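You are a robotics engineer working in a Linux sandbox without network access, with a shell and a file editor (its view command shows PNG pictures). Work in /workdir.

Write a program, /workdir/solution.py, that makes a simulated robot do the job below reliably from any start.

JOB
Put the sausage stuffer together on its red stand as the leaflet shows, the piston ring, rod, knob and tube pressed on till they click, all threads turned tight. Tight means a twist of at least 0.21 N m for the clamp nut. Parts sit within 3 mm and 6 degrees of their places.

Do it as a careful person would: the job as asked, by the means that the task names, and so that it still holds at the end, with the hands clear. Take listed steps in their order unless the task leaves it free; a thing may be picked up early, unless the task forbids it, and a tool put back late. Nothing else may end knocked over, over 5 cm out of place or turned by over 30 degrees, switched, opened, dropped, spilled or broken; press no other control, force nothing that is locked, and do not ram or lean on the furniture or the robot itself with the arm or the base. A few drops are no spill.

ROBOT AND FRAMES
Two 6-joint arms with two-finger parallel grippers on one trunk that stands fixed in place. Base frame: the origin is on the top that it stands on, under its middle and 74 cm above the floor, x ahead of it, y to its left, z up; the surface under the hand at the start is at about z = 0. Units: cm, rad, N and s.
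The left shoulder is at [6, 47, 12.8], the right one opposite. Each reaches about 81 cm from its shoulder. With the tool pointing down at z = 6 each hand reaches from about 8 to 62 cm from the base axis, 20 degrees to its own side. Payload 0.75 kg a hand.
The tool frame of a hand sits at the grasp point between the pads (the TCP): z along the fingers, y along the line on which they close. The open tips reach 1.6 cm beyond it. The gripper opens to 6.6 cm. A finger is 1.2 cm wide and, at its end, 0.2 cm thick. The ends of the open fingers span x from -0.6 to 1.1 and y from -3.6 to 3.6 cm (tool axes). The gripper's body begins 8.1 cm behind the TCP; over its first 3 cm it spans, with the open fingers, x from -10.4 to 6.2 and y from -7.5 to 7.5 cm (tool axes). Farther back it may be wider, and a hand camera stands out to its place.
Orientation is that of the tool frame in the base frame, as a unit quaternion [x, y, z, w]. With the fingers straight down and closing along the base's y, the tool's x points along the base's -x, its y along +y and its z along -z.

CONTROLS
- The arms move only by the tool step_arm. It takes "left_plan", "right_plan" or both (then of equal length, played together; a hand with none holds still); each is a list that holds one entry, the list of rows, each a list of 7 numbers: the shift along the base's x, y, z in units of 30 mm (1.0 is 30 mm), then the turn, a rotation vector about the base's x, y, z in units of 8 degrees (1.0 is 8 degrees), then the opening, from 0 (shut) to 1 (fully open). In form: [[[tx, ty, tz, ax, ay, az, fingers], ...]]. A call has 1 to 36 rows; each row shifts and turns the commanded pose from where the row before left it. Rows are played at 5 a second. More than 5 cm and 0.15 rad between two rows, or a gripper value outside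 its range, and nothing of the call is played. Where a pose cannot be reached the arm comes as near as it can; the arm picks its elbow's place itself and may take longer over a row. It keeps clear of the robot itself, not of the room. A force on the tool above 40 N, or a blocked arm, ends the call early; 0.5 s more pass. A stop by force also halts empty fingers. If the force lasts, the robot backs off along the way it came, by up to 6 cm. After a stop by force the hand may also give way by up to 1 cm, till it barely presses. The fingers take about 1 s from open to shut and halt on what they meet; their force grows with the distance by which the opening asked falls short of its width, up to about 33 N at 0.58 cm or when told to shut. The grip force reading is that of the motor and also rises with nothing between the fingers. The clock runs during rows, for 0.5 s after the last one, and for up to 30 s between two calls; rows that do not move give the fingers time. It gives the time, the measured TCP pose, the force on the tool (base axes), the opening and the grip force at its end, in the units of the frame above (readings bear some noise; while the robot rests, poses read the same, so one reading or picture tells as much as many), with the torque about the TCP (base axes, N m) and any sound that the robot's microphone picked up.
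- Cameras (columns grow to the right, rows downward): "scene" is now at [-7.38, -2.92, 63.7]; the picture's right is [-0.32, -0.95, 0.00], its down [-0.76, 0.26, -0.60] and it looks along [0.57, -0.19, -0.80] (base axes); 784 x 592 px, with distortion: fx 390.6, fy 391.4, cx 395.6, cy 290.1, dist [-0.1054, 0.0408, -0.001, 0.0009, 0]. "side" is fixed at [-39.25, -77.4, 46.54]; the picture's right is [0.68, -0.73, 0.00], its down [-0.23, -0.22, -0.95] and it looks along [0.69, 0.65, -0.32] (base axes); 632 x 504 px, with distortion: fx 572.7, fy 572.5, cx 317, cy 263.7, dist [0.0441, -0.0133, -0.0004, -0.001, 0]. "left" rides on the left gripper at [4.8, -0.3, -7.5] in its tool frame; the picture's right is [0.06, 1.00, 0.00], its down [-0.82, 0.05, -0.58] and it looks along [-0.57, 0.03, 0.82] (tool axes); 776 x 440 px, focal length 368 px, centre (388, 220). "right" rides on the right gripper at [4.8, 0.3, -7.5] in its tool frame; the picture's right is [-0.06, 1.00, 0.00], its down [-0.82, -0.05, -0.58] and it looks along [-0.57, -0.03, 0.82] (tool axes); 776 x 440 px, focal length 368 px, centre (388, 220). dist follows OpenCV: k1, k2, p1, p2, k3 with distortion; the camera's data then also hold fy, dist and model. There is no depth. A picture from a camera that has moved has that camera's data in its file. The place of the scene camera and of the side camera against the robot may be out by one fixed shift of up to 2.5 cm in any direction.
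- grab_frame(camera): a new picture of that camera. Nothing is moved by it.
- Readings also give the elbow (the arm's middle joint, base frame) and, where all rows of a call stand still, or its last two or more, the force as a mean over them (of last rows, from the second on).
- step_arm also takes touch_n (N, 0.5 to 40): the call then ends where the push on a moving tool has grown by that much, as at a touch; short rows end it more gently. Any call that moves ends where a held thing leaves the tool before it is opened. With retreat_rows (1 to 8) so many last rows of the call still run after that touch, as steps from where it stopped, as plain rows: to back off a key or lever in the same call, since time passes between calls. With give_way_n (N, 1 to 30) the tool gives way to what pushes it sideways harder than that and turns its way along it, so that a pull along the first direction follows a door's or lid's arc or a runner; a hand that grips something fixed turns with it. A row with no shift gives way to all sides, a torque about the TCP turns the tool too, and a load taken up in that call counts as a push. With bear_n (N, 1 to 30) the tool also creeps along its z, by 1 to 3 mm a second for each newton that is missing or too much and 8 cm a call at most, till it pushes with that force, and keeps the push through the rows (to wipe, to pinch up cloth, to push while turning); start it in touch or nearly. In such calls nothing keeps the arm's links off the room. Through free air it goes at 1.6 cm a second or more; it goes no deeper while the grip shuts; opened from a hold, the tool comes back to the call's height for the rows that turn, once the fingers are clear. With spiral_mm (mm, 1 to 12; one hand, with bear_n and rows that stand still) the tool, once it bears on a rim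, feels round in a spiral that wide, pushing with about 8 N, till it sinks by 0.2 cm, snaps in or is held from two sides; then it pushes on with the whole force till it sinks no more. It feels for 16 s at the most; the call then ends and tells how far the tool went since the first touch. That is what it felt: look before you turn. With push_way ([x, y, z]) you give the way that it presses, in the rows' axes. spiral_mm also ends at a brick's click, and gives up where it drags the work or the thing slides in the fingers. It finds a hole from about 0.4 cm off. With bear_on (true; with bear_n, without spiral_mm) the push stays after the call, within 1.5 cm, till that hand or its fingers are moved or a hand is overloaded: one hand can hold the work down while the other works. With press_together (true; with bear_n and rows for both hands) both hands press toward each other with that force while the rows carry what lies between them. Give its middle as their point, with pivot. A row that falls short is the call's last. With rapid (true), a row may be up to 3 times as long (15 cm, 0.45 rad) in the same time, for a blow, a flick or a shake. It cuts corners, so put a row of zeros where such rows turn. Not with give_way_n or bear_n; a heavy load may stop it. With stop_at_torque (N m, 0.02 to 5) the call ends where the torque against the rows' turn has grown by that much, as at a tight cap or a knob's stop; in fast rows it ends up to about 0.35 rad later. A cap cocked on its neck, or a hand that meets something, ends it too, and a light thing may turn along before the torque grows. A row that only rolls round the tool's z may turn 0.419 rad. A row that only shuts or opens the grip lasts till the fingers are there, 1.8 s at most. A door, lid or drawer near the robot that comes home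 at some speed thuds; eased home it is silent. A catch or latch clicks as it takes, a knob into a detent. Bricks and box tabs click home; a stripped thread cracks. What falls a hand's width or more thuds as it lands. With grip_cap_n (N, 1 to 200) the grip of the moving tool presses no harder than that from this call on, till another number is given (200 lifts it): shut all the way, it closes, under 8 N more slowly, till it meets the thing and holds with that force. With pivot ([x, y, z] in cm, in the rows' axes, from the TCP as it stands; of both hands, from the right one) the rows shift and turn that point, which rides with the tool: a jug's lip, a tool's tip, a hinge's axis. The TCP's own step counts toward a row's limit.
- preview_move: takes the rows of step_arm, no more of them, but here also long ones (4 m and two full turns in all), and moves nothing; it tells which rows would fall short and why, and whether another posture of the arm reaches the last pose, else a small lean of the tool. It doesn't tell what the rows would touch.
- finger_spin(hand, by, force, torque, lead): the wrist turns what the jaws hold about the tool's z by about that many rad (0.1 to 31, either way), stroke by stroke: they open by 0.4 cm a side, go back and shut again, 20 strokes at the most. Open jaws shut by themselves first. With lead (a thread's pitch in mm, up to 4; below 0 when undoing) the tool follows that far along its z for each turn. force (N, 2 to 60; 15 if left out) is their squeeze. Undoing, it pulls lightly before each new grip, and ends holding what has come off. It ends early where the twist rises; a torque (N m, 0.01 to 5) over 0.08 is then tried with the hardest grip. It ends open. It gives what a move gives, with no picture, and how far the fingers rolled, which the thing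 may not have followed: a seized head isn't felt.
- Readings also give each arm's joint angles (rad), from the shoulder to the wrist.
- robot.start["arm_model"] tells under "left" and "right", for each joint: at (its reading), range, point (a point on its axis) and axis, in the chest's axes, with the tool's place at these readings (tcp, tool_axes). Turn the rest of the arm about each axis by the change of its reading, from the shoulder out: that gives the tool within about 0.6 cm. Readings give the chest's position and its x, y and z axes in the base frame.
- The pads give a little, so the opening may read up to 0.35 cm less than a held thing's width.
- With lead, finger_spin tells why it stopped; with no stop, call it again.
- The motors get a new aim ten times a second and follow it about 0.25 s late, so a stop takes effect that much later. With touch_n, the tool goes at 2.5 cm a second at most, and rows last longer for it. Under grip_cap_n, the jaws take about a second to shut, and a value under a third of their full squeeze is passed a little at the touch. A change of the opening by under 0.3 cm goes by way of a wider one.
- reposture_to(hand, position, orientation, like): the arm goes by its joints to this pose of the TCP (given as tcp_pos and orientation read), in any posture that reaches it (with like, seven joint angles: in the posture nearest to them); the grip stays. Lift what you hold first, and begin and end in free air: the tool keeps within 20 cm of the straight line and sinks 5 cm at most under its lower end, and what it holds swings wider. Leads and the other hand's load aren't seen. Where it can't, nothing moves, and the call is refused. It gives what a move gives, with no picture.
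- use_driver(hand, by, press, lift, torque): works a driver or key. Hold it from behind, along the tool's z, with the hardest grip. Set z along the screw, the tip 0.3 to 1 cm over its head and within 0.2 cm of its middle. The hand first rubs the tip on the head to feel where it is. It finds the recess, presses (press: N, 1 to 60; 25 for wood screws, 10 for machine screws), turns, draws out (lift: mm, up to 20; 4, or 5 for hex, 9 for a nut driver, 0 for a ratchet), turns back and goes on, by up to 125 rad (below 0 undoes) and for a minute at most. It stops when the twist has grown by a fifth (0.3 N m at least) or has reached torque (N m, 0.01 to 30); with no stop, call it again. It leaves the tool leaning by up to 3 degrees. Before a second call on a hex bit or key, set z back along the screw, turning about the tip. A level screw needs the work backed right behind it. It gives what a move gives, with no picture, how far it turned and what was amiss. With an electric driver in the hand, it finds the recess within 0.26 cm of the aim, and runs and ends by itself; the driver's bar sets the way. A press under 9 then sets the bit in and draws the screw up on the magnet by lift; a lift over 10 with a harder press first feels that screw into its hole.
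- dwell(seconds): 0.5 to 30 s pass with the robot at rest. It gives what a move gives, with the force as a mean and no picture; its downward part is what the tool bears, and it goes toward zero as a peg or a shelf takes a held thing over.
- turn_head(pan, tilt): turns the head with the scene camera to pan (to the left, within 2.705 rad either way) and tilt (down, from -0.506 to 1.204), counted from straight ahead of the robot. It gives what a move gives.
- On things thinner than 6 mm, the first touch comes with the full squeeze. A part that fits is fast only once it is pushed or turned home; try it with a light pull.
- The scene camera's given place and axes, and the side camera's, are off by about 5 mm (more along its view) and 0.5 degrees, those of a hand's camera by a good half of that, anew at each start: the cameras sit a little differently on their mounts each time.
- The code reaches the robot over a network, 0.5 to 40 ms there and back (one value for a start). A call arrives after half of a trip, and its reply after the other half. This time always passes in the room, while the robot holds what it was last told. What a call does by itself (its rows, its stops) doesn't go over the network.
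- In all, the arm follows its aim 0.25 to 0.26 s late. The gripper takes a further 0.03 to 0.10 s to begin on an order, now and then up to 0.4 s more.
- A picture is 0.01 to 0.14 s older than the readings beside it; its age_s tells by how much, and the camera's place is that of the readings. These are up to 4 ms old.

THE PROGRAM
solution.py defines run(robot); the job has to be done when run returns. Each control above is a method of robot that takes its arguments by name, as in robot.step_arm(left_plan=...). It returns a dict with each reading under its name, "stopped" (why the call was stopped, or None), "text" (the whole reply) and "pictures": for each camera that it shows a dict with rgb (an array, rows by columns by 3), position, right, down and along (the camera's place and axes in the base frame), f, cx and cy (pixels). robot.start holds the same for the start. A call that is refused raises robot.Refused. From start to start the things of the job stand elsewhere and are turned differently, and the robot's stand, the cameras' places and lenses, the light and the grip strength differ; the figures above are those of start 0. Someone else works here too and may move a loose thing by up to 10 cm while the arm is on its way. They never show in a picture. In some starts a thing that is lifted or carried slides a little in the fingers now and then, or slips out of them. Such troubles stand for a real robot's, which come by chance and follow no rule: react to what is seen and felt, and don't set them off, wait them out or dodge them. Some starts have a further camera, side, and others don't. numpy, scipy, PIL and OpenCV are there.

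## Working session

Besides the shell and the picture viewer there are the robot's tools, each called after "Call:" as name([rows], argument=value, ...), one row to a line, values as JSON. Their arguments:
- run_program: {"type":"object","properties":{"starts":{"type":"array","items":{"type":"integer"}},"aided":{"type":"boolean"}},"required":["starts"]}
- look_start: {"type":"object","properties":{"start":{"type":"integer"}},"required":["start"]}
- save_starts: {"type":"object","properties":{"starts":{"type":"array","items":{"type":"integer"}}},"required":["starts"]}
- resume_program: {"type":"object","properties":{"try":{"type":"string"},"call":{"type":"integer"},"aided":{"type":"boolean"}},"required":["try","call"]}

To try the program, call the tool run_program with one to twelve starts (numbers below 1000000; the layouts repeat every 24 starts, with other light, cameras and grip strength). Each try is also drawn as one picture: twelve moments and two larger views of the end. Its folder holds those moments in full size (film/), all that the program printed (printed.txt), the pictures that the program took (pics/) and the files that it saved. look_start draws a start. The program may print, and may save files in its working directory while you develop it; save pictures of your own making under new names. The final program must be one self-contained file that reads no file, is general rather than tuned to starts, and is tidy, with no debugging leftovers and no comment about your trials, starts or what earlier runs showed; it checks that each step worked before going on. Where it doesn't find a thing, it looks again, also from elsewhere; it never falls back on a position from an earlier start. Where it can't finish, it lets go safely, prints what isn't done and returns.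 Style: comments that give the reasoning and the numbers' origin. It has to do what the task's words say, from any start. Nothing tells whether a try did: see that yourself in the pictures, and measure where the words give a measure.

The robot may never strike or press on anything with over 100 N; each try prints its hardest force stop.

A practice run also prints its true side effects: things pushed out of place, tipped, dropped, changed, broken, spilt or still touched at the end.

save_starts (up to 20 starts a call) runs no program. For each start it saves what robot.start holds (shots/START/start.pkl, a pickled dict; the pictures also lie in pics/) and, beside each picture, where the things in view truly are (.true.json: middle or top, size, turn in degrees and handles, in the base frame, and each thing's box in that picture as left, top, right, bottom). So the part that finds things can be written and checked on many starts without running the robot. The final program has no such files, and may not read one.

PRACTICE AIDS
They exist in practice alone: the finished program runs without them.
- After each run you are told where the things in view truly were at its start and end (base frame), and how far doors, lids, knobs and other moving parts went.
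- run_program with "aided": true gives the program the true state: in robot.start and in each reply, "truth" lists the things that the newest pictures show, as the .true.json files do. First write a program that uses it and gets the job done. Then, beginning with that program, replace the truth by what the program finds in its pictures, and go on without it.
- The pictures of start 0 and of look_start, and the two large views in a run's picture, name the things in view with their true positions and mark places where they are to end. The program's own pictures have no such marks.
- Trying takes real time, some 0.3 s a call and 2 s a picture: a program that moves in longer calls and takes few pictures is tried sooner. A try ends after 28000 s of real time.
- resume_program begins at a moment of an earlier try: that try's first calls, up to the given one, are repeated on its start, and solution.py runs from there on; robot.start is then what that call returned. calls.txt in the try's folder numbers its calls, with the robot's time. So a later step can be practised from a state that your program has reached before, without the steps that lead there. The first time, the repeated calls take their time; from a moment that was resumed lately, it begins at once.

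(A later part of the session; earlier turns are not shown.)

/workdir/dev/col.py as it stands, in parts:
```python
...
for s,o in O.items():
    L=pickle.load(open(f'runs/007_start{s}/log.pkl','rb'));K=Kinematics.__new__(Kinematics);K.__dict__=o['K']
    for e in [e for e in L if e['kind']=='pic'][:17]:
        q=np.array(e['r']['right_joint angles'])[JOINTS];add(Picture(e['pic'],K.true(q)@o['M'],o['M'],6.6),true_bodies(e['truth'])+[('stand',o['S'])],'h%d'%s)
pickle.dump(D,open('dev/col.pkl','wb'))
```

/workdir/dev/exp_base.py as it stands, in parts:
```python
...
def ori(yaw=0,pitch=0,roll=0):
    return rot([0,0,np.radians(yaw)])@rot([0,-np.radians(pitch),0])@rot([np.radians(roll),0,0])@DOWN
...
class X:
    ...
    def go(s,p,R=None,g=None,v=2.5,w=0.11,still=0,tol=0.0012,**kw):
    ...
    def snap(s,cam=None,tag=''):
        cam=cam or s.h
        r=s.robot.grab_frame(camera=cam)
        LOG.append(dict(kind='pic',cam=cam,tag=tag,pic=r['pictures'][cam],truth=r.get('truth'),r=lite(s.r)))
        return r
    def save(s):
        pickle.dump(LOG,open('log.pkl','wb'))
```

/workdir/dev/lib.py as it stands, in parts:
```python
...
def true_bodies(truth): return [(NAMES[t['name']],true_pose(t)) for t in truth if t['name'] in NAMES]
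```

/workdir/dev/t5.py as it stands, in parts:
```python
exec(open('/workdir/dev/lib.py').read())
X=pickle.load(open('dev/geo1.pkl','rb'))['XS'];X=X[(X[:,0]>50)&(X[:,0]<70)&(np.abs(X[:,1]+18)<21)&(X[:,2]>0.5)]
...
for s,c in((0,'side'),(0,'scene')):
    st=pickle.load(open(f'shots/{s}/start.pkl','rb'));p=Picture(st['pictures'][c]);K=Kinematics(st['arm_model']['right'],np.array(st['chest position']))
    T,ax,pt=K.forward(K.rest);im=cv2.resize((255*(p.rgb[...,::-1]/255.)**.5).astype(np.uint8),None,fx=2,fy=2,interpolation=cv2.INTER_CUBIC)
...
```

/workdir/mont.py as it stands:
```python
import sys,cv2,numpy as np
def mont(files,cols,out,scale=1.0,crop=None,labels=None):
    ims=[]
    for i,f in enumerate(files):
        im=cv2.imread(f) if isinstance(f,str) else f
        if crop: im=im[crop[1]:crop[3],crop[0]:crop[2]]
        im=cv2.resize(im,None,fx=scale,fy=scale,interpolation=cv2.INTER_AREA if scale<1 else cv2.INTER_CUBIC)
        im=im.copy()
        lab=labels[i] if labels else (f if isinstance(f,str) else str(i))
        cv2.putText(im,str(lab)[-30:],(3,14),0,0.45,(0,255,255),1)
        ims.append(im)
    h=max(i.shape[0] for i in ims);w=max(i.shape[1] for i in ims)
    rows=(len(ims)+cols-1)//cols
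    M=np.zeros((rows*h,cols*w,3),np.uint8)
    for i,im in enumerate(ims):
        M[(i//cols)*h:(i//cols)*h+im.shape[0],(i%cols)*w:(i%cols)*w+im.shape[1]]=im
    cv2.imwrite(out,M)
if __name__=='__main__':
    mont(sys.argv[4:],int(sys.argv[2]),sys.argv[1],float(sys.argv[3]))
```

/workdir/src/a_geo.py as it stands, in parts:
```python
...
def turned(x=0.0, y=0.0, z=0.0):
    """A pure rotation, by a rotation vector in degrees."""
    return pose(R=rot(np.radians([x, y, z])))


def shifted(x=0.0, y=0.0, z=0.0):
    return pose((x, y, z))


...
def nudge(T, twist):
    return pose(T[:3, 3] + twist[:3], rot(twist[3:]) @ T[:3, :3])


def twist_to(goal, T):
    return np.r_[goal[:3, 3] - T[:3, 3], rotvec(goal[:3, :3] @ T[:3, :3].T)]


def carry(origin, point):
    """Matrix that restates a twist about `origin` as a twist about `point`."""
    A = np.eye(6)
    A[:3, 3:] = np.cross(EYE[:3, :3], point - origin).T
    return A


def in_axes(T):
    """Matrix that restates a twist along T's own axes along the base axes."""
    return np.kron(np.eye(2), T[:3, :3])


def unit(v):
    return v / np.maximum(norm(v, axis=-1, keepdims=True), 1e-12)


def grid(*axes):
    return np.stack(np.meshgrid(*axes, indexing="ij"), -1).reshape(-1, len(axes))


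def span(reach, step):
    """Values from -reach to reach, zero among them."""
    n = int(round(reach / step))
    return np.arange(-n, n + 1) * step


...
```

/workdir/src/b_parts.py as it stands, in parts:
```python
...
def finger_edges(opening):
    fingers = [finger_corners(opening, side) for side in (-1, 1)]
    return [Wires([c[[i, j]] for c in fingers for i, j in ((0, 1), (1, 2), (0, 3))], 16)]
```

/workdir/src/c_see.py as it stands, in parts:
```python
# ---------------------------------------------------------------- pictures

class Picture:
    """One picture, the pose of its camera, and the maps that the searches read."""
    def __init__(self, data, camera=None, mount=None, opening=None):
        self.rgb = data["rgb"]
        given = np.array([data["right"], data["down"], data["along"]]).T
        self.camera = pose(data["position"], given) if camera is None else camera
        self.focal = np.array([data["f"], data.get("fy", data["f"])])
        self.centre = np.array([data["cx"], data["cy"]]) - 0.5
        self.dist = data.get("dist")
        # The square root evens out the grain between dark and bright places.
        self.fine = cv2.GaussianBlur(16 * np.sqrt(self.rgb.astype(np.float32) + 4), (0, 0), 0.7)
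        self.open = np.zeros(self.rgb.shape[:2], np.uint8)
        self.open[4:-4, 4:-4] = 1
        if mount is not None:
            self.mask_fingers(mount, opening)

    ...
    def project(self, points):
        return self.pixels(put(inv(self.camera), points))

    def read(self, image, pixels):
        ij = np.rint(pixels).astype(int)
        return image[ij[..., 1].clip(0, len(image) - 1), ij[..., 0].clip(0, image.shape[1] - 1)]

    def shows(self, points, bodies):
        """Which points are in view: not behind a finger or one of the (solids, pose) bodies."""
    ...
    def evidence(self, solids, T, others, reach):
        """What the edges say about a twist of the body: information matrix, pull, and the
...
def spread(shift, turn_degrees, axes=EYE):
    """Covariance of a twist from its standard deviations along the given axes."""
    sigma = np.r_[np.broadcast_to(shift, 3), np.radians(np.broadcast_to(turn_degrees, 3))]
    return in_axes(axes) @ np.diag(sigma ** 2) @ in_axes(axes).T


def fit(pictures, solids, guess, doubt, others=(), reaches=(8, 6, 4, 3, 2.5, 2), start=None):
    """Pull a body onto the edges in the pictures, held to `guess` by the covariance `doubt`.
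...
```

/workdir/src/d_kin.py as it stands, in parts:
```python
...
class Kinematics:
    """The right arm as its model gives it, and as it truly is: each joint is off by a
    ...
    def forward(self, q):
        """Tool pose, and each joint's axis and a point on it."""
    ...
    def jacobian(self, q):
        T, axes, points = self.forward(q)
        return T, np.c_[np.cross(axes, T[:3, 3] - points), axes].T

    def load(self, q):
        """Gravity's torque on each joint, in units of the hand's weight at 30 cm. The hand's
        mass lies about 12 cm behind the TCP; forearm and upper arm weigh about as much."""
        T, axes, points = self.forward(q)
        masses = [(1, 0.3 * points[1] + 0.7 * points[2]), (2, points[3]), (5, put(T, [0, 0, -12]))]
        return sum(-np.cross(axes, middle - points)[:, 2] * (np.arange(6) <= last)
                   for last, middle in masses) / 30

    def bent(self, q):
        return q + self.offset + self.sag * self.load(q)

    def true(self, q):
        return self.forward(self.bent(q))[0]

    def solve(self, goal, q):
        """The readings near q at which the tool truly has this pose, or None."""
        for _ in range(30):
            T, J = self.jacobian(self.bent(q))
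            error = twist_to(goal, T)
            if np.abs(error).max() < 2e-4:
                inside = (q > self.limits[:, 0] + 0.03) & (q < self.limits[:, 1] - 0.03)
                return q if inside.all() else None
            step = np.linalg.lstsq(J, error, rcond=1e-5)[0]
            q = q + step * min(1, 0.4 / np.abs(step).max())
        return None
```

View /workdir/v/a.png

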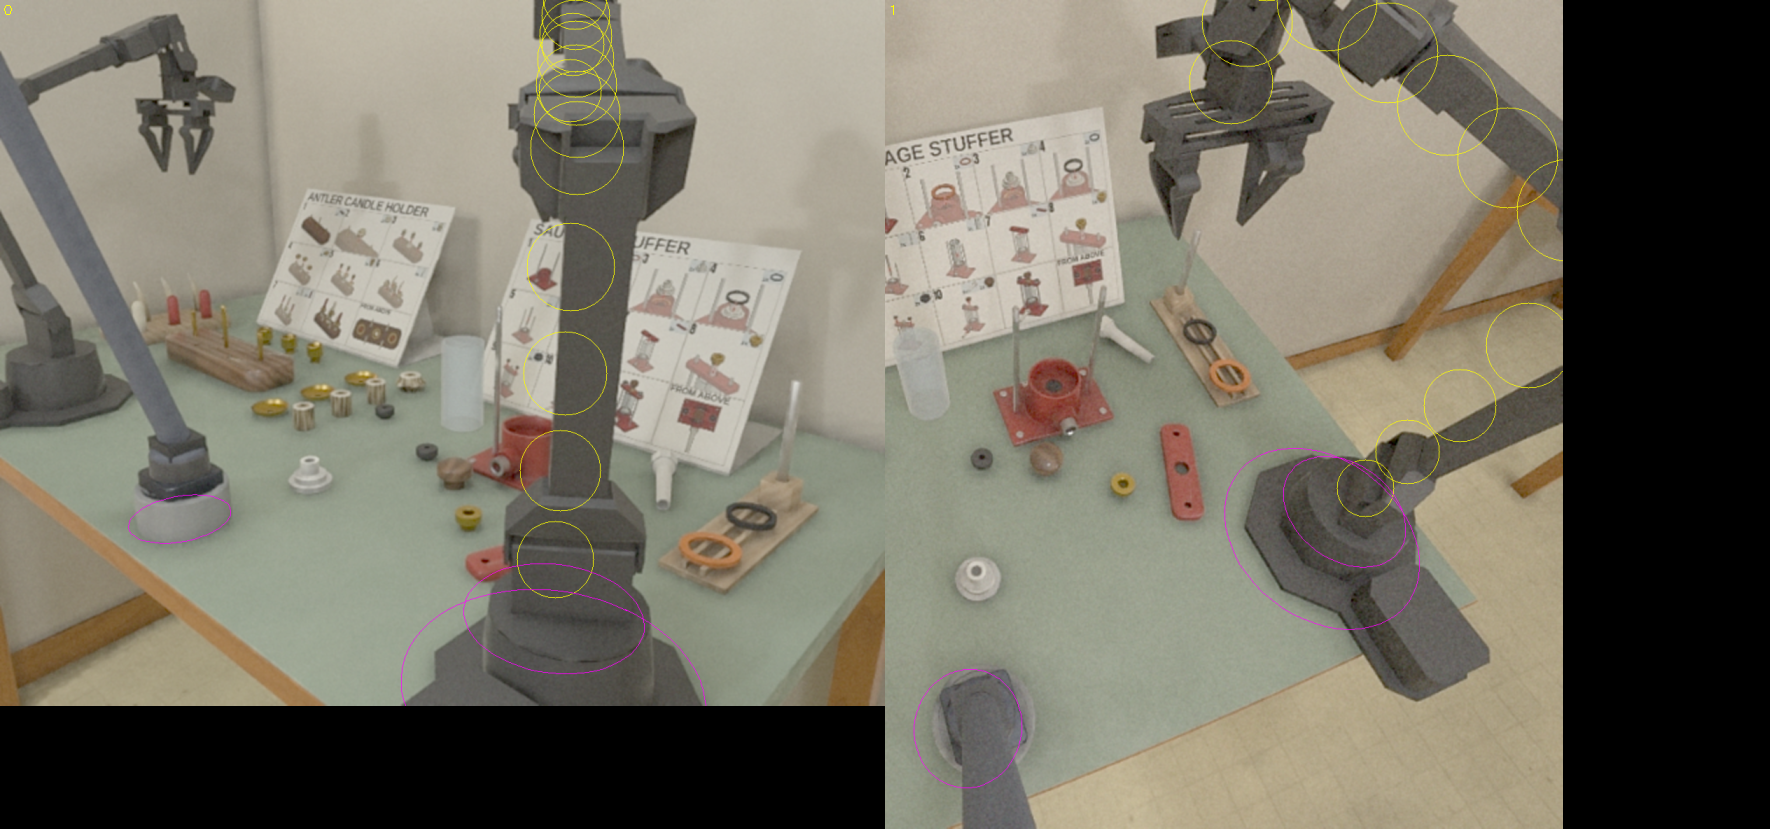

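```bash
cd /workdir; cat > src/c_see2.py <<'E'
# ---------------------------------------------------------------- finding things by colour

# Colours as (brightness, redness, blueness) = log G, log R/G, log B/G, each less the table's,
# which takes out the light and the camera's cast. Medians and spreads are of pixels on the parts.
RED = (-0.8, 0.95, 0.04), (0.5, 0.3, 0.12)
COLOURS = {
    "table": ((0.0, 0.0, 0.0), (0.4, 0.05, 0.05)),
    "stand": RED,
    "yoke": RED,
    "seal": ((-0.27, 0.68, -0.42), (0.3, 0.14, 0.14)),
    "piston": ((0.27, 0.10, 0.13), (0.2, 0.05, 0.05)),
    "ring": ((-1.15, 0.17, 0.05), (0.35, 0.12, 0.12)),
    "rod": ((-0.13, 0.15, 0.03), (0.25, 0.09, 0.1)),
    "barrel": ((0.2, 0.04, 0.14), (0.15, 0.05, 0.04)),
    "bush": ((-0.25, 0.35, -0.79), (0.45, 0.1, 0.27)),
    "nut": ((-0.92, 0.10, 0.11), (0.3, 0.07, 0.07)),
    "knob": ((-0.55, 0.33, -0.06), (0.3, 0.09, 0.1)),
    "tube": ((0.36, 0.11, 0.12), (0.25, 0.05, 0.05)),
}

# The table top is searched in cells: from the arms' bases to past the leaflet's foot,
# and from the right edge to the neighbouring kit.
CELL = 0.4
CELLS_X, CELLS_Y = np.arange(0, 60, CELL), np.arange(-60, 26, CELL)
CELLS = grid(CELLS_X, CELLS_Y)


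def likeness(hue, kind):
    middle, sigma = COLOURS[kind]
    return np.exp(-0.5 * (((hue - middle) / sigma) ** 2).sum(-1) ** 2 / 4)


def table_hue(pictures):
    """The commonest colour where the table lies in these pictures of one camera."""
    points = grid(np.arange(10, 48), np.arange(-40, 10), [0])
    hues = np.vstack([p.read(p.hue, p.project(points[p.shows(points, ())])) for p in pictures])
    middle = np.median(hues, 0)
    for width in (0.12, 0.08, 0.05, 0.05):
        middle = np.median(hues[norm((hues - middle)[:, 1:], axis=1) < width], 0)
    return middle


def plan_view(pictures, kind, z):
    """How like `kind` each cell looks at this height, and how well it is seen, by picture.
    Steep views count most, as less stands in their way."""
    points = np.c_[CELLS, np.full(len(CELLS), z)]
    like, weight = [], []
    for p in pictures:
        pixels = p.project(points)
        like.append(likeness(p.read(p.hue, pixels) - p.table, kind))
        weight.append(p.read(p.open, pixels) * unit(points - p.camera[:3, 3])[:, 2] ** 4)
    shape = len(pictures), len(CELLS_X), len(CELLS_Y)
    return np.reshape(like, shape), np.reshape(weight, shape)


def footprint(kind, T):
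    """Filter that answers a body seen from above: plus on it, minus in a band round it."""
    n = 2 * int(9 / CELL) + 1
    points = np.c_[grid(*[(np.arange(n) - n // 2) * CELL] * 2), np.zeros(n * n)]
    eye = 1000 * UP
    reach = [s.hit(put(inv(T), eye), unit(points - eye) @ T[:3, :3]) for s in SOLIDS[kind]]
    body = np.isfinite(reach).any(0).reshape(n, n).astype(np.uint8)
    if kind == "barrel":  # its far wall shows through it, so it looks solid
        body = (norm(points, axis=1) < 3).reshape(n, n).astype(np.uint8)
    disc = [cv2.getStructuringElement(cv2.MORPH_ELLIPSE, (k, k)) for k in (3, 7)]
    band = cv2.dilate(body, disc[1]) - cv2.dilate(body, disc[0])
    return body / body.sum() - 0.9 * band / band.sum()


def middle_of(kind):
    """The middle of a part's axis, in its own frame."""
    return shifted(z=max(s.height if isinstance(s, Slab) else s.outline[:, 1].max()
                         for s in SOLIDS[kind]) / 2)


def resting(kind):
    """The ways a part is laid out, as (its pose about a spot on the table, the headings to
    try, the heights at which to look for its colour)."""
    if kind == "tube":  # on a flat of its collar and on its tip
        return [(shifted(z=1.22) @ turned(y=95) @ shifted(z=-5), range(0, 360, 12), [1.3])]
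    if kind == "yoke":
        return [(EYE, range(0, 180, 10), [0.9])]
    if kind in ("seal", "ring"):  # on the rack's rails, or on the table
        return [(shifted(z=z), [0], [z + 0.4]) for z in (1.7, 0)]
    if kind == "rod":  # upright in the rack's block
        return [(shifted(z=0.8), [0], [7, 9, 11, 13, 15])]
    heights = {"barrel": [2, 6, 10], "piston": [0.8], "knob": [2.3]}.get(kind, [1.4])
    return [(EYE, [0], heights)]


def search(pictures, kind, allowed, others, count=4):
    """Candidates for a part among the allowed cells, best first, as (merit, pose).

    Colour proposes them; the merit joins it with the share of the outline found as edges.
    """
    found = []
    for rest, headings, heights in resting(kind):
        views = [plan_view(pictures, kind, z) for z in heights]
        like = np.mean([(v * w).sum(0) / (w.sum(0) + 0.02) for v, w in views], 0)
        answers = np.array([cv2.filter2D(like, -1, footprint(kind, turned(z=h) @ rest)) for h in headings])
        score = np.where(allowed, answers.max(0).ravel(), 0)
        for _ in range(count):
            cell = score.argmax()
            if score[cell] < max(0.1, 0.4 * max([c for c, _ in found], default=0)):
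                break
            heading = headings[answers.reshape(len(headings), -1)[:, cell].argmax()]
            found.append((score[cell], shifted(*CELLS[cell]) @ turned(z=heading) @ rest))
            score[norm(CELLS - CELLS[cell], axis=1) < 2.5] = 0
    ranked = []
    for colour, T in sorted(found, key=lambda f: -f[0])[:count]:
        middle = (T @ middle_of(kind))[None, :3, 3]
        clear = [p for p in pictures if p.shows(middle, others)[0]]
        clear = sorted(clear, key=lambda p: norm(p.camera[:3, 3] - middle))[:4]
        if clear:
            doubt = spread([0.5, 0.5, 0.15], [0.1, 0.1, 6 if kind in ("yoke", "tube") else 0.1])
            T = fit(clear, SOLIDS[kind], T, doubt, others, (8, 6, 4, 3, 2))[0]
            share = np.mean([p.evidence(SOLIDS[kind], T, others, 2)[2] for p in clear])
            ranked.append((share * np.sqrt(colour), T))
    return sorted(ranked, key=lambda f: -f[0])


def find_stand(picture):
    """Rough pose of the stand in the head camera's picture: red on its plate, none beside it."""
    red = likeness(picture.hue - picture.table, "stand")
    on = grid(np.linspace(-4.4, 4.4, 7), np.linspace(-6.9, 6.9, 9), [0.6])
    off = np.vstack([grid(np.linspace(-4, 4, 5), [-8.3, 8.3], [0.6]),
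                     grid([-5.8, 5.8], [-7, -6, -5, 5, 6, 7], [0.4])])
    spots = grid(np.arange(15, 55, 0.5), np.arange(-45, 10, 0.5), [0])
    best = 0.3, None
    for heading in span(45, 5):
        T = turned(z=heading)
        on_red, off_red = (picture.read(red, picture.project(spots[:, None] + put(T, p))).mean(1)
                           for p in (on, off))
        score = on_red - off_red
        if score.max() > best[0]:
            best = score.max(), shifted(*spots[score.argmax()]) @ T
    return best[1]


def spot_stand(picture, guess):
    """Move a guess of the stand across the view, by up to 160 px, onto the red in the picture."""
    step, margin = 4, 40
    red = ((likeness(picture.hue - picture.table, "stand") - 0.25) * picture.open)[::step, ::step]
    pixels = grid(*(np.arange(n) * step for n in red.shape))[:, ::-1]
    seen = inv(guess) @ picture.camera
    rays = unit(np.c_[(pixels - picture.centre) / picture.focal, np.ones(len(pixels))]) @ seen[:3, :3].T
    body = np.isfinite([s.hit(seen[:3, 3], rays) for s in SOLIDS["stand"][:2]]).any(0)
    body = body.reshape(red.shape).astype(np.uint8)
    pattern = 1.7 * body - 0.7 * cv2.dilate(body, np.ones((7, 7), np.uint8))
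    match = cv2.matchTemplate(np.float32(np.pad(red, margin)), np.float32(pattern), cv2.TM_CCORR)
    across = step * (np.array(cv2.minMaxLoc(match)[3]) - margin) / picture.focal
    return nudge(guess, np.r_[picture.camera[:3, :2] @ across * inv(seen)[2, 3], 0, 0, 0])


E
python - <<'E'
s=open('/workdir/src/c_see.py').read()
s=s.replace('''        self.open = np.zeros(''','''        logs = np.log(cv2.GaussianBlur(self.rgb.astype(np.float32), (0, 0), 1.0) + 6)
        self.hue = logs @ np.float32([[0, 1, 0], [1, -1, -1], [0, 0, 1]])  # see COLOURS
        self.table = np.zeros(3)
        self.open = np.zeros(''')
open('/workdir/src/c_see.py','w').write(s)
E
cat > src/d_kin2.py <<'E'
class Calibration:
    """Fits an arm's joint offsets and sag, its camera's mount and the stand's place to all
    pictures of the stand at once. What a picture says is kept as a sighting:
    (readings, stand in the camera's frame, information and pull along the stand's axes)."""

    # Expected sizes: offsets of some degrees, sag of one, and the mount as the fingers show it.
    SIGMA = np.r_[[0.06] * 6, [0.02] * 6, [0.03] * 3, [0.003] * 3]

    def __init__(self, kinematics, mount, stand, stand_doubt):
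        self.kinematics, self.sightings = kinematics, []
        self.first_mount = self.mount = mount
        self.first_stand = self.stand = stand
        self.sigma = np.r_[self.SIGMA, stand_doubt]
        self.x = np.zeros(21)

    def camera(self, q):
        return self.kinematics.true(q) @ self.mount

    def play(self, q, point, joint_doubt=0.0006):
        """Covariance of the twist, about `point`, by which a picture may differ from the model.
        The default is the encoders' step of 1.5 mrad and the readings' rounding."""
        T, J = self.kinematics.jacobian(self.kinematics.bent(q))
        J = carry(T[:3, 3], point) @ J * joint_doubt
        return J @ J.T + spread(0.015, 0.04)

    def sight(self, picture, q, others=(), reach=2):
        """Fit the stand in one picture, near to where the model expects it."""
        picture.camera = self.camera(q)
        doubt = self.play(q, self.stand[:3, 3], 0.001 * reach)
        T = fit([picture], SOLIDS["stand"], self.stand, doubt, others, (max(reach, 4), reach))[0]
        information, pull, share = picture.evidence(SOLIDS["stand"], T, others, reach)
        A = in_axes(T)
        return (q, inv(picture.camera) @ T, A.T @ information @ A, A.T @ pull), share

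    def solve(self):
        model = self.kinematics
        for _ in range(2):
            normal, right = np.diag(self.sigma ** -2), -self.x / self.sigma ** 2
            at, A = self.stand[:3, 3], in_axes(self.stand)
            for q, seen, information, pull in self.sightings:
                T, J = model.jacobian(model.bent(q))
                camera = T @ self.mount
                J = carry(T[:3, 3], at) @ J
                G = -np.c_[J, J * model.load(q), carry(camera[:3, 3], at) @ in_axes(T), -np.eye(6)[:, [0, 1, 5]]]
                information = A @ information @ A.T
                pull = A @ pull + information @ twist_to(camera @ seen, self.stand)
                soften = G.T @ inv(np.eye(6) + information @ self.play(q, at))
                normal, right = normal + soften @ information @ G, right + soften @ pull
            self.x += np.linalg.solve(normal, right)
            model.offset, model.sag = self.x[:6], self.x[6:12]
            self.mount = nudge(self.first_mount, self.x[12:18])
            self.stand = nudge(self.first_stand, np.r_[self.x[18:20], 0, 0, 0, self.x[20]])

    def begin(self, pictures, readings):
        """From where the red lies down to sub-pixel edges. Returns the share of outline found."""
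        for _ in range(2):
            self.sightings = []
            for picture, q in zip(pictures, readings):
                picture.camera = self.camera(q)
                T = spot_stand(picture, self.stand)
                information = in_axes(T).T @ inv(spread([0.4, 0.4, 3], 10, picture.camera)) @ in_axes(T)
                self.sightings.append((q, inv(picture.camera) @ T, information, np.zeros(6)))
            self.solve()
        for reach in 12, 12, 8, 8, 6, 6, 4, 4, 3, 2, 2:
            self.sightings, shares = map(list, zip(*(self.sight(p, q, (), reach)
                                                     for p, q in zip(pictures, readings))))
            self.solve()
        for picture, q in zip(pictures, readings):
            picture.camera = self.camera(q)
        return np.mean(shares)


def measure_mount(frames, nominal, opening):
    """The camera's true place against the fingers. They are dark and stay put while the
    background changes, so a bright percentile of all frames shows just their outline."""
    outline = dict(frames[0], rgb=np.percentile([f["rgb"] for f in frames], 75, axis=0))
    edges, doubt = finger_edges(opening), spread(0.3, 0.2)
    T = fit([Picture(outline, nominal)], edges, EYE, doubt, (), (36, 30, 20, 12, 8, 4))[0]
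    T = fit([Picture(f, nominal) for f in frames], edges, EYE, doubt, (), (4, 3, 2), T)[0]
    return inv(T) @ nominal


E
cat > dev/t6.py <<'E'
exec(open('/workdir/dev/lib.py').read())
import time
for s in(6,9,22):
    t0=time.time()
    L=pickle.load(open(f'runs/007_start{s}/log.pkl','rb'));P=[e for e in L if e['kind']=='pic'];P=[P[i] for i in(0,1,2,3,4,6,7,8,9,11)];r0=L[0]['r']
    K=Kinematics(r0['arm_model']['right'],np.array(r0['chest position']))
    sc=Picture(L[0]['pictures']['scene']);sc.table=table_hue([sc]);S=find_stand(sc)
    M=measure_mount([e['pic'] for e in P],MOUNT,6.6);qs=[np.array(e['r']['right_joint angles'])[JOINTS] for e in P]
    C=Calibration(K,M,S,[3,3,.2]);pics=[Picture(e['pic'],C.camera(q),M,6.6) for e,q in zip(P,qs)];tb=table_hue(pics)
    for p in pics:p.table=tb
    sh=C.begin(pics,qs);print(s,S[:2,3],C.stand[:2,3],sh,C.x[:12]*1e3,time.time()-t0)
    T,sh,_=fit([sc],SOLIDS['stand'],spot_stand(sc,C.stand),spread(1.5,.5),reaches=(6,4,3,2,2));print(twist_to(T,C.stand),sh);sc.camera=C.stand@inv(T)@sc.camera
    tr={}
    for e in P:
        for n,T in true_bodies(e['truth']): tr[n,round(T[0,3])]=T
    allowed=np.abs(put(inv(C.stand),np.c_[CELLS,0*CELLS[:,0]])[:,:2]/[5,7.5]).max(1)>1
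    for kind in list(SOLIDS)[1:]:
        t0=time.time();R=search(pics+[sc],kind,allowed,[(SOLIDS['stand'],C.stand)])
        print(kind,[(round(m,2),T[:3,3].round(1).tolist(),round(min([norm(T[:3,3]-U[:3,3]) for (n,_),U in tr.items() if n==kind],default=-1),1)) for m,T in R].__repr__().replace('np.float64',''),round(time.time()-t0,1))
    v,w=plan_view(pics+[sc],'table',0);cv2.imwrite(f'v/p{s}.png',cv2.resize(np.uint8(255*np.dstack([(v*(w>0)).max(0),(v*w).sum(0)/(w.sum(0)+.02),np.minimum(1,w[:-1].sum(0)/2)]))[::-1,::-1],None,fx=2.5,fy=2.5))
mont([f'v/p{s}.png' for s in(6,9,22)],3,'v/a.png')
E
python dev/t6.py
```

```text
6 [ 36.5 -15. ] [ 35.84 -15.54] 0.8456549962172879 [ -2.14   1.03  -4.15  15.29   0.62  12.31   0.     0.47   1.61 -13.16  10.17   0.05] 4.555698394775391
[ 0.39  0.75  0.38  0.   -0.   -0.01] 0.858843537414966
seal [((0.78), [19.1, -39.9, 1.6], (0.1)), ((0.36), [19.6, -40.6, 0.4], (1.4))] 0.3
piston [((0.73), [11.1, -14.6, -0.0], (0.2)), ((0.14), [48.3, -25.0, -0.1], (38.5)), ((0.13), [54.3, 3.8, 0.3], (46.9)), ((0.1), [54.6, -34.4, -0.2], (47.6))] 0.4
ring [((0.75), [28.4, -40.4, 1.6], (0.1)), ((0.39), [29.2, -41.3, 0.0], (2.0))] 0.3
rod [((0.51), [36.0, -40.9, 0.7], (0.2)), ((0.22), [0.6, -4.1, 0.8], (51.2)), ((0.09), [57.9, -50.9, 0.8], (24.0)), ((0.08), [55.2, -49.1, 0.8], (20.8))] 0.6
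barrel [((0.44), [46.5, -16.8, 0.1], (0.3)), ((0.08), [48.7, -15.6, -0.1], (2.6)), ((0.06), [8.7, -13.7, 0.0], (38.0)), ((0.06), [43.8, -18.4, -0.1], (3.0))] 0.5
yoke [((0.72), [26.2, -9.0, -0.0], (0.2)), ((0.39), [27.0, -7.3, 0.1], (2.0)), ((0.33), [25.3, -10.9, -0.0], (2.0)), ((0.24), [28.1, -4.7, 0.0], (4.9))] 0.4
bush [((0.58), [46.3, 5.7, -0.0], (0.3)), ((0.23), [42.2, 22.6, 0.5], (17.8)), ((0.22), [26.4, 25.4, -0.2], (28.4)), ((0.18), [33.0, 24.2, -0.0], (23.1))] 0.3
nut [((0.8), [30.5, -27.3, -0.0], (0.2)), ((0.75), [28.2, 2.1, -0.1], (0.3)), ((0.17), [14.6, -43.5, -0.0], (22.6)), ((0.13), [2.8, 3.3, -0.0], (25.5))] 0.3
knob [((0.67), [38.9, -2.7, -0.1], (0.4)), ((0.2), [36.7, -41.3, -0.1], (38.4))] 0.2
tube [((0.72), [49.0, -24.4, 1.6], (0.2)), ((0.32), [47.2, -24.8, 1.3], (1.7)), ((0.17), [53.8, 5.8, 1.6], (30.7)), ((0.14), [53.9, -36.4, 1.6], (12.9))] 0.4
9 [ 32.  -15.5] [ 31.79 -16.46] 0.8134889961486353 [  9.1  -14.63  -5.15 -71.17 -36.94   8.64   0.     2.89   8.08  26.1   11.05  -0.07] 4.478257656097412
[-0.39  1.15  0.85 -0.01  0.    0.02] 0.8515691263782866
seal [((0.84), [10.7, -33.9, 1.6], (0.6)), ((0.47), [11.1, -34.7, 0.2], (2.1))] 0.2
piston [((0.73), [21.6, -1.9, 0.0], (1.2)), ((0.16), [55.6, 26.4, -0.3], (44.9)), ((0.13), [41.0, -26.7, -0.2], (32.5)), ((0.04), [30.8, 1.8, 0.0], (10.9))] 0.3
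ring [((0.71), [20.0, -34.5, 1.6], (0.8)), ((0.34), [20.5, -35.0, -0.1], (2.4)), ((0.14), [11.4, -60.2, 1.8], (27.5))] 0.3
rod [((0.44), [27.5, -34.8, 0.9], (0.8)), ((0.38), [-0.1, -4.3, 0.8], (40.3)), ((0.16), [2.3, -4.3, 0.8], (38.8)), ((0.14), [53.2, -10.8, 0.3], (35.1))] 0.5
barrel [((0.43), [31.2, 2.1, 0.2], (1.5)), ((0.07), [33.0, 3.3, 0.3], (3.0)), ((0.04), [30.7, 0.7, -0.5], (2.4)), ((0.02), [28.5, 1.7, 0.1], (2.0))] 0.5
yoke [((0.79), [13.3, -21.9, 0.0], (0.8)), ((0.38), [15.4, -22.4, 0.0], (3.0)), ((0.36), [11.4, -21.5, 0.0], (1.1)), ((0.21), [7.6, -20.6, 0.1], (5.0))] 0.4
bush [((0.6), [40.2, -5.7, -0.1], (1.4)), ((0.23), [39.0, 23.8, -0.3], (28.8)), ((0.19), [22.8, 25.7, -0.3], (34.7)), ((0.16), [29.8, 23.3, 0.1], (29.8))] 0.3
nut [((0.76), [13.5, -14.5, -0.2], (0.9)), ((0.67), [13.4, -8.6, -0.1], (1.1)), ((0.1), [11.1, -39.3, -0.2], (25.2)), ((0.06), [8.7, -38.7, 0.4], (24.8))] 0.2
knob [((0.6), [24.9, -11.9, -0.2], (1.2)), ((0.18), [17.7, -34.5, 0.1], (23.9))] 0.2
tube [((0.75), [41.7, -25.6, 1.7], (1.3)), ((0.32), [40.3, -26.5, 1.3], (2.0)), ((0.19), [47.9, -14.3, 1.6], (12.5)), ((0.14), [48.1, -37.1, 1.3], (14.5))] 0.4
22 [ 31.5 -18.5] [ 31.78 -16.48] 0.8531878724861135 [-15.07 -11.31  -9.32 -20.93 -19.    19.28   0.     2.27   8.69  22.74  29.26   0.02] 4.31699013710022
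[-0.46 -1.3   0.71  0.01  0.    0.03] 0.7954545454545454
seal [((0.76), [23.7, -41.2, 1.7], (0.6)), ((0.25), [24.0, -41.6, 0.6], (1.5))] 0.3
piston [((0.68), [21.0, -19.3, -0.0], (0.9)), ((0.18), [55.7, 26.6, -0.6], (57.6)), ((0.12), [58.0, 25.5, 0.1], (58.2)), ((0.08), [21.9, -9.3, -0.1], (9.6))] 0.3
ring [((0.73), [33.0, -40.8, 1.7], (0.7)), ((0.48), [33.1, -41.2, 1.3], (1.3)), ((0.17), [6.1, -60.2, -0.0], (33.5))] 0.3
rod [((0.5), [40.5, -40.6, 0.7], (1.0)), ((0.15), [55.1, -12.0, 0.3], (31.4)), ((0.14), [0.9, 4.2, 0.8], (58.9)), ((0.13), [57.9, 24.1, 0.8], (66.1))] 0.6
barrel [((0.48), [22.2, -8.7, 0.1], (1.2)), ((0.05), [20.9, -7.1, 0.3], (1.1)), ((0.02), [24.3, -7.2, 0.1], (3.4)), ((0.01), [21.5, -10.7, -0.1], (2.5))] 0.5
yoke [((0.56), [19.9, -30.0, -0.1], (0.7)), ((0.25), [17.5, -30.1, -0.1], (2.0)), ((0.22), [22.7, -29.8, -0.1], (3.3)), ((0.11), [25.2, -29.3, 0.3], (5.8))] 0.4
bush [((0.67), [37.8, -4.0, -0.2], (1.5)), ((0.32), [39.2, 22.6, -0.0], (26.0)), ((0.31), [23.3, 25.6, -0.4], (31.7)), ((0.29), [30.1, 22.6, 0.3], (26.6))] 0.3
nut [((0.76), [44.7, -5.1, 0.0], (1.6)), ((0.7), [34.5, 9.7, -0.2], (1.7)), ((0.17), [14.7, -50.4, -0.0], (54.6)), ((0.15), [9.6, -37.9, -0.1], (47.9))] 0.2
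knob [((0.46), [24.2, 2.3, 0.1], (1.4)), ((0.21), [28.4, -39.0, -0.3], (42.1)), ((0.2), [23.6, -41.4, 0.3], (44.1)), ((0.11), [37.5, -40.1, 0.0], (45.2))] 0.3
tube [((0.73), [39.9, -25.4, 1.7], (1.3)), ((0.2), [49.6, -13.8, 1.6], (14.8)), ((0.2), [49.9, 4.0, 1.9], (30.3)), ((0.17), [49.2, -38.1, 1.6], (17.0))] 0.4
```

```bash
cd /workdir; cat > src/e_room.py <<'E'
# ---------------------------------------------------------------- keeping clear

def box_points(low, high):
    """Points on a box's faces, close enough that a tie rod can't pass far between them."""
    points = grid(*(np.linspace(a, b, int((b - a) / 1.2) + 2) for a, b in zip(low, high)))
    return points[(np.isclose(points, low) | np.isclose(points, high)).any(1)]


# The gripper behind its fingers, in the tool frame, as measured with the other hand's camera:
# rail, its top plate, motor, the unused camera with its strut, the hand camera, the wrist.
HAND_BODY = np.vstack([box_points(*box) for box in [
    ((-2.4, -7.5, -10.7), (2.4, 7.5, -8.1)), ((-3.5, -3.5, -10.7), (3.5, 3.5, -10)),
    ((-2.5, -1.8, -14), (2.5, 1.8, -10.7)), ((-10.4, -2.1, -14.5), (-5, 2.1, -10.2)),
    ((-5, -1, -13), (-2.5, 1, -10.5)), ((3.5, -1.2, -9.5), (6.2, 1.2, -6.8)),
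    ((-2.7, -2.7, -20), (2.7, 2.7, -14))]])
# One finger in slices: z, its reach along x, and along y beyond half the opening.
FINGER = np.vstack([grid(np.linspace(x0, x1, 5), np.linspace(y0, y1, 3), [z]) for z, x0, x1, y0, y1 in [
    (1.6, -0.3, 0.85, 0, 0.2), (0.6, -0.6, 1.1, 0.1, 0.55), (-0.5, -0.95, 1.3, 0.2, 1.0),
    (-2, -1.5, 1.7, 0.35, 1.6), (-3.5, -2.0, 2.3, 0.5, 2.3), (-5, -2.6, 3.0, 0.6, 2.8),
    (-6.5, -2.6, 3.0, 0.3, 2.8), (-8, -2, 2, 0.3, 2.8)]])
FOREARM_RADIUS = 3.0
TIP = 1.6  # the fingertips' reach beyond the TCP


def hand_points(opening):
    finger = FINGER + [0, opening / 2, 0]
    return np.vstack([HAND_BODY, finger, finger * [1, -1, 1]])


def part_points(kind):
    return np.vstack([s.edges(100 * np.ones(3))[0][::3] for s in SOLIDS[kind]])


def part_posts(kind, T):
    """Upright cylinders (x, y, radius, top) that enclose a part."""
    points = put(T, part_points(kind))
    if kind == "yoke":
        spine, radius = put(T, grid(span(5.6, 1.4), [0], [0])), 2.15
    elif abs(T[2, 2]) < 0.9:
        spine = put(T, np.linspace(0, 2, 8)[:, None] * middle_of(kind)[:3, 3])
        radius = SOLIDS[kind][0].outline[:, 0].max()
    else:
        spine, radius = T[None, :3, 3], norm(points[:, :2] - T[:2, 3], axis=1).max()
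    return [(x, y, radius, points[:, 2].max()) for x, y, _ in spine]


class Room:
    """What the arms must keep clear of: upright cylinders by name, and the leaning leaflet."""

    LEAFLET_LEAN, LEAFLET_TOP = 0.58, 26.5  # cm back for each cm up, and its height

    def __init__(self):
        self.leaflet_foot = np.inf
        # The head's pole, and each arm's base plate and shoulder.
        self.posts = {"robot": [(0, 0, 5.5, 10), (-2, 0, 4, 70)]
                      + [(6, y, r, top) for y in (-47, 47) for r, top in ((11, 2.5), (6.8, 18))]}

    def add_stand(self, T):
        posts = [(0, 0, 3.6, 6.4), (-4.2, 0, 1.55, 4.55), (-5.6, 0, 1.1, 4.1)]
        posts += [(x, y, 1.9, 0.9) for x in span(3.4, 3.4) for y in span(6, 3)]
        ties = [(0, y, 0.4, TIE_ROD_TOP) for y in (-TIE_ROD_Y, TIE_ROD_Y)]
        for name, local in ("stand", posts), ("tie rods", ties):
            self.posts[name] = [(*put(T, [x, y, 0])[:2], r, top) for x, y, r, top in local]

    def gap(self, points, without=()):
        """The least distance from the points to anything but the table and the named things."""
        posts = np.array([p for name, group in self.posts.items() if name not in without for p in group])
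        low, high = points.min(0) - 5, points.max(0) + 5
        posts = posts[(posts[:, 3] > low[2]) & ((posts[:, :2] + posts[:, 2:3] > low[:2])
                                                & (posts[:, :2] - posts[:, 2:3] < high[:2])).all(1)]
        x, y, z = points.T[:, :, None]
        to_posts = np.maximum(np.hypot(x - posts[:, 0], y - posts[:, 1]) - posts[:, 2], z - posts[:, 3])
        before = (self.leaflet_foot + self.LEAFLET_LEAN * z - x) / np.hypot(1, self.LEAFLET_LEAN)
        return min(to_posts.min(initial=5), np.maximum(before, z - self.LEAFLET_TOP).min())

    def arm_gap(self, kinematics, q, points, without=()):
        """The same for an arm: its forearm, and `points` that ride with its tool."""
        T, _, joints = kinematics.forward(kinematics.bent(q))
        forearm = joints[2] + np.linspace(0, 1, 21)[:, None] * (joints[4] - joints[2])
        return min(self.gap(put(T, points), without), self.gap(forearm, without) - FOREARM_RADIUS,
                   put(T, HAND_BODY)[:, 2].min())


def downward(heading, lean=0.0):
    """Tool pose with the fingers down. Its camera looks along `heading` (degrees from x),
    and the fingers lean that way by `lean`, about the line on which they close."""
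    return turned(z=heading) @ turned(y=180 - lean)


E
python - <<'E'
s=open('/workdir/src/d_kin.py').read()
a=s.index('    def solve(self, goal, q):')
s=s[:a]+'''    def solve(self, goal, q=None):
        """The readings at which the tool truly has this pose, or None: those near q, or
        else those with the elbow up and the wrist within half a turn of its middle."""
        fresh = q is None
        if fresh:
            way = goal[:2, 3] - 20 * goal[:2, 2] - self.points[0, :2]  # to the wrist
            waist = np.arctan2(way[1], way[0])
            q = np.array([waist, 0, 1.5, 0, 1.4, waist - np.arctan2(-goal[0, 1], goal[1, 1])])
        for _ in range(20):
            if fresh:
                q[5] = (q[5] + np.pi) % (2 * np.pi) - np.pi
            T, J = self.jacobian(self.bent(q))
            error = twist_to(goal, T)
            if np.abs(error).max() < 2e-4:
                # Keep off the joints' ends, and off the stretched elbow, where the arm is soft.
                inside = (q > self.limits[:, 0] + 0.04) & (q < self.limits[:, 1] - 0.04)
                return q if inside.all() and q[2] > 0.45 and q[4] > 0.15 else None
            step = np.linalg.lstsq(J, error, rcond=1e-5)[0]
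            q = q + step * min(1, 0.5 / np.abs(step).max())
        return None


'''
open('/workdir/src/d_kin.py','w').write(s)
E
cat > dev/reach.py <<'E'
exec(open('/workdir/dev/lib.py').read())
import json,time
GR={'seal':(0.1,6.6),'piston':(2.0,3.8),'ring':(.2,6.4),'rod':(12,3),'barrel':(10.5,6.6),'yoke':(.25,5.4),'bush':(1.0,4.4),'nut':(.5,4.4),'knob':(1.5,5.8)}
for s in range(24):
    st=pickle.load(open(f'shots/{s}/start.pkl','rb'));th={}
    for f in glob.glob(f'shots/{s}/pics/*.true.json'):
        for t in json.load(open(f))['things']: th[(t['name'],tuple(t['centre']))]=t
    B=true_bodies(th.values());B.sort(key=lambda b:list(SOLIDS).index(b[0]));K=Kinematics(st['arm_model']['right'],np.array(st['chest position']))
    wb=[t for t in th.values() if t['name']=='walnut base'][0]['centre']
    S=shifted(wb[0]+3.5+(0 if wb[0]>30 else 1),wb[1]-62.4);R=Room();R.add_stand(S);R.leaflet_foot=wb[0]+19
    for i,(n,T) in enumerate(B): R.posts[i]=part_posts(n,T)
    out=[]
    for i,(n,T) in enumerate(B):
        if n=='tube':continue
        z,w=GR[n];hp=hand_points(w);res=[]
        for lean in(0,10,20,30):
            best=(-9,0)
            for sg in(1,-1) if lean else(1,):
              for h in(range(0,360,20) if n!='yoke' else np.degrees(np.arctan2(T[1,0],T[0,0]))+np.array([0,180])):
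                G=shifted(*T[:2,3],T[2,3]+z)@downward(h,sg*lean)@shifted(-.25,0,-TIP);q=K.solve(G)
                if q is not None: best=max(best,(R.arm_gap(K,q,hp,[i]),h))
            res.append(round(float(best[0]),1))
            if best[0]>1.2 or (n in('seal','ring') and best[0]>.5):break
        if len(res)>1: out.append(f"{n}({T[0,3]:.0f},{T[1,3]:.0f}){res}")
        del R.posts[i]
        if n=='rod':R.posts['r']=[(*S[:2,3],.6,21.6)]
        if n=='barrel':R.posts['b']=[(*S[:2,3],3,17.5)]
        if n=='yoke':R.posts['y']=part_posts(n,S@shifted(z=17.5)@turned(z=90))
    print(s,S[:2,3],' '.join(out),flush=True)
E
time python dev/reach.py
```

```text
0 [ 35.9 -20.7] nut(36,6)[-9.0, 2.0] knob(27,-16)[1.0, 2.0]
1 [ 31.9 -15.7] piston(38,-2)[1.2, 1.2, 2.0] barrel(26,7)[-9.0, 2.0]
2 [ 35.9 -20.7] nut(46,-10)[0.7, 0.6, 0.7, 0.6]
3 [ 35.9 -20.7] 
4 [ 35.9 -20.7] barrel(47,-4)[-9.0, 2.0] nut(45,5)[-9.0, -9.0, 2.0]
5 [ 31.9 -15.7] barrel(38,4)[-9.0, 2.0] bush(28,-5)[0.2, 0.8, 2.0] nut(37,-6)[-0.0, 0.1, 0.1, 0.4]
6 [ 35.9 -15.7] yoke(26,-9)[1.0, 0.9, 0.9, 0.6] bush(46,5)[-9.0, -9.0, -0.8, 0.8] nut(31,-28)[1.0, 1.8] knob(39,-3)[0.5, 0.9, 2.0]
7 [ 31.9 -15.7] barrel(41,6)[-9.0, -9.0, 2.0] bush(40,-4)[0.6, 0.4, 0.7, 0.7] nut(27,-4)[1.2, 2.0] knob(41,-18)[0.8, 1.0, 0.8, 0.8]
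8 [ 31.9 -15.7] barrel(38,6)[-9.0, -9.0, 2.0] bush(29,8)[-9.0, 2.0] knob(41,-20)[0.7, 1.1, 0.8, 0.7]
9 [ 31.9 -15.7] bush(39,-5)[0.6, 0.6, 0.8, 1.1] knob(24,-11)[0.0, 1.3]
10 [ 35.9 -15.7] piston(47,5)[-9.0, -9.0, -1.1, -0.8] barrel(38,5)[-9.0, 2.0] nut(30,-6)[0.0, 1.2, 1.7]
11 [ 35.9 -15.7] bush(47,-2)[-9.0, -1.0, -0.1, 0.6] knob(46,9)[-9.0, -9.0, -9.0, -0.2]
12 [ 35.9 -20.7] bush(38,5)[-9.0, 2.0]
13 [ 35.9 -15.7] bush(47,-11)[0.5, 1.6]
14 [ 31.9 -20.7] barrel(40,1)[-9.0, 2.0] yoke(41,-13)[0.9, 0.9, -0.1, -1.4]
15 [ 31.9 -15.7] nut(40,-10)[0.5, 0.5, 1.1, 0.4]
16 [ 35.9 -20.7] bush(46,5)[-9.0, -9.0, 1.8] knob(41,-2)[0.9, 2.0]
17 [ 31.9 -15.7] bush(42,1)[-1.4, 0.3, 0.8, 1.9] nut(30,-4)[-0.3, 0.2, 1.0, 2.0] nut(44,-12)[0.9, 0.9, 0.5, 0.5]
18 [ 31.9 -15.7] bush(31,-3)[0.8, 1.7] knob(34,9)[-9.0, 2.0]
19 [ 31.9 -15.7] nut(27,-6)[-0.2, 1.1, 1.5] knob(36,-5)[0.2, 0.8, 0.6, 1.3]
20 [ 31.9 -15.7] barrel(40,6)[-9.0, -9.0, 2.0] nut(35,-3)[0.2, 0.8, 1.7]
21 [ 31.9 -15.7] bush(42,-18)[1.0, 0.8, 1.0, 0.6] nut(32,-3)[0.3, 0.8, 2.0]
22 [ 31.9 -15.7] bush(37,-3)[0.5, 0.6, 1.2] nut(33,10)[-9.0, -9.0, 2.0] nut(44,-4)[-0.3, 0.5, 0.7, 0.6]
23 [ 35.9 -15.7] bush(44,-18)[-0.3, 0.9, 0.4, 0.8] nut(35,6)[-9.0, 2.0] knob(42,2)[-9.0, 1.4]
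real	0m23.772s
user	0m23.256s
sys	0m0.188s
```

```bash
cd /workdir; cat dev/exp_base.py - > solution.py <<'E'
def run(robot):
    x=X(robot);l=X(robot,'left')
    x.go([40,-14,28],ori(44,0),v=3,w=0.1,still=1)
    for p,R in(([16,12,38],ori(-46,50)),([14,8,46],ori(-46,45))):
        l.go(p,R,v=3,w=.1,still=1);x.r=l.r;l.snap(tag='arm')
    x.go([32,-36,28],ori(23,0),v=3,w=0.1,still=1);x.snap('scene');x.snap('side')
    x.go([6+48*np.cos(1.),-47+48*np.sin(1.),27],ori(57,0),v=3,w=0.1,still=1);x.snap('side')
    x.save()
E
```

```text
(no output)
```

Call:
run_program(starts=[0], aided=true)

```text
start 0: the program ran to its end; ended at 13 s after 10 calls; force stops 0; side effects: none; picture: runs/008_start0/film.png
truly, at the start (base frame, cm): base seal middle [31.4, -47.0, 2.0], turned 89.0 degrees; stuffer barrel middle [42.1, -4.0, 6.3], turned -154.0 degrees; piston middle [14.8, -3.5, 1.7], turned 92.0 degrees; yoke bar middle [20.2, -33.0, 0.6], turned -20.0 degrees; guide bush middle [20.3, -24.4, 1.0], turned 6.0 degrees; piston ring middle [40.7, -47.3, 2.1], turned 89.0 degrees; push rod middle [48.2, -47.5, 8.3], turned 89.0 degrees; clamp nut middle [30.0, -8.6, 0.8], turned -50.0 degrees; clamp nut middle [36.0, 5.9, 0.8], turned 88.0 degrees; palm knob middle [26.8, -16.4, 1.7], turned 33.0 degrees; stuffing tube middle [43.2, -35.6, 1.2], turned -60.0 degrees; walnut base middle [32.4, 41.7, 5.7], turned -90.0 degrees; candle middle [29.9, 67.0, 4.4], turned 90.0 degrees; candle middle [36.9, 67.0, 4.4], turned 90.0 degrees; candle cup middle [45.4, 34.2, 1.6], turned 90.0 degrees; candle middle [43.9, 67.0, 4.4], turned 90.0 degrees
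truly, at the end (base frame, cm): base seal middle [31.4, -47.0, 2.0], turned 89.0 degrees; stuffer barrel middle [42.1, -4.0, 6.3], turned -154.0 degrees; piston middle [14.8, -3.5, 1.7], turned 92.0 degrees; yoke bar middle [20.2, -33.0, 0.6], turned -20.0 degrees; guide bush middle [20.3, -24.4, 1.0], turned 6.0 degrees; piston ring middle [40.7, -47.3, 2.1], turned 89.0 degrees; push rod middle [48.2, -47.5, 8.3], turned 89.0 degrees; clamp nut middle [30.0, -8.6, 0.8], turned -50.0 degrees; clamp nut middle [36.0, 5.9, 0.8], turned 88.0 degrees; palm knob middle [26.8, -16.4, 1.7], turned 33.0 degrees; stuffing tube middle [43.2, -35.6, 1.2], turned -60.0 degrees; antler sleeve middle [32.4, 11.5, 1.7], turned 140.0 degrees; antler sleeve middle [25.4, 11.5, 1.7], turned 90.0 degrees; antler sleeve middle [39.4, 11.5, 1.7], turned -170.0 degrees; knobbly antler crown middle [46.9, 11.5, 1.3], turned 90.0 degrees; leaflet middle [61.1, -18.5, 13.3], turned -88.0 degrees
```

```bash
cd /workdir; cat > dev/t7.py <<'E'
exec(open('/workdir/dev/lib.py').read())
L=pickle.load(open('runs/008_start0/log.pkl','rb'));r0=L[0]['r'];K=Kinematics(r0['arm_model']['right'],np.array(r0['chest position']));ims=[]
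for e in [e for e in L if e['kind']=='pic']:
    p=Picture(e['pic']);q=np.array(e['r']['right_joint angles'])[JOINTS];T,ax,pt=K.forward(q);s=2 if e['cam']=='left' else 3
    im=cv2.resize((255*(p.rgb[...,::-1]/255.)**.5).astype(np.uint8),None,fx=s,fy=s,interpolation=cv2.INTER_CUBIC);up=unit(np.cross(pt[4]-pt[2],ax[2]));up*=np.sign(up[2])
    for t in np.linspace(0,1,16):
        for d in(-3,-2,0,2,3): cv2.circle(im,tuple(np.int32(s*p.project(pt[2]+(pt[4]-pt[2])*t+d*up))),2,(0,255,255) if d else(0,0,255),-1)
    c=s*p.project(pt[3]*.5+pt[4]*.5);im=cv2.getRectSubPix(im,(760,560),(float(c[0]),float(c[1])+60))
    ims.append(cv2.rotate(im,cv2.ROTATE_180) if e['cam']=='left' else im)
mont([ims[i] for i in(0,1,2,4)],2,'v/a.png')
E
python dev/t7.py
```

```text
(no output)
```

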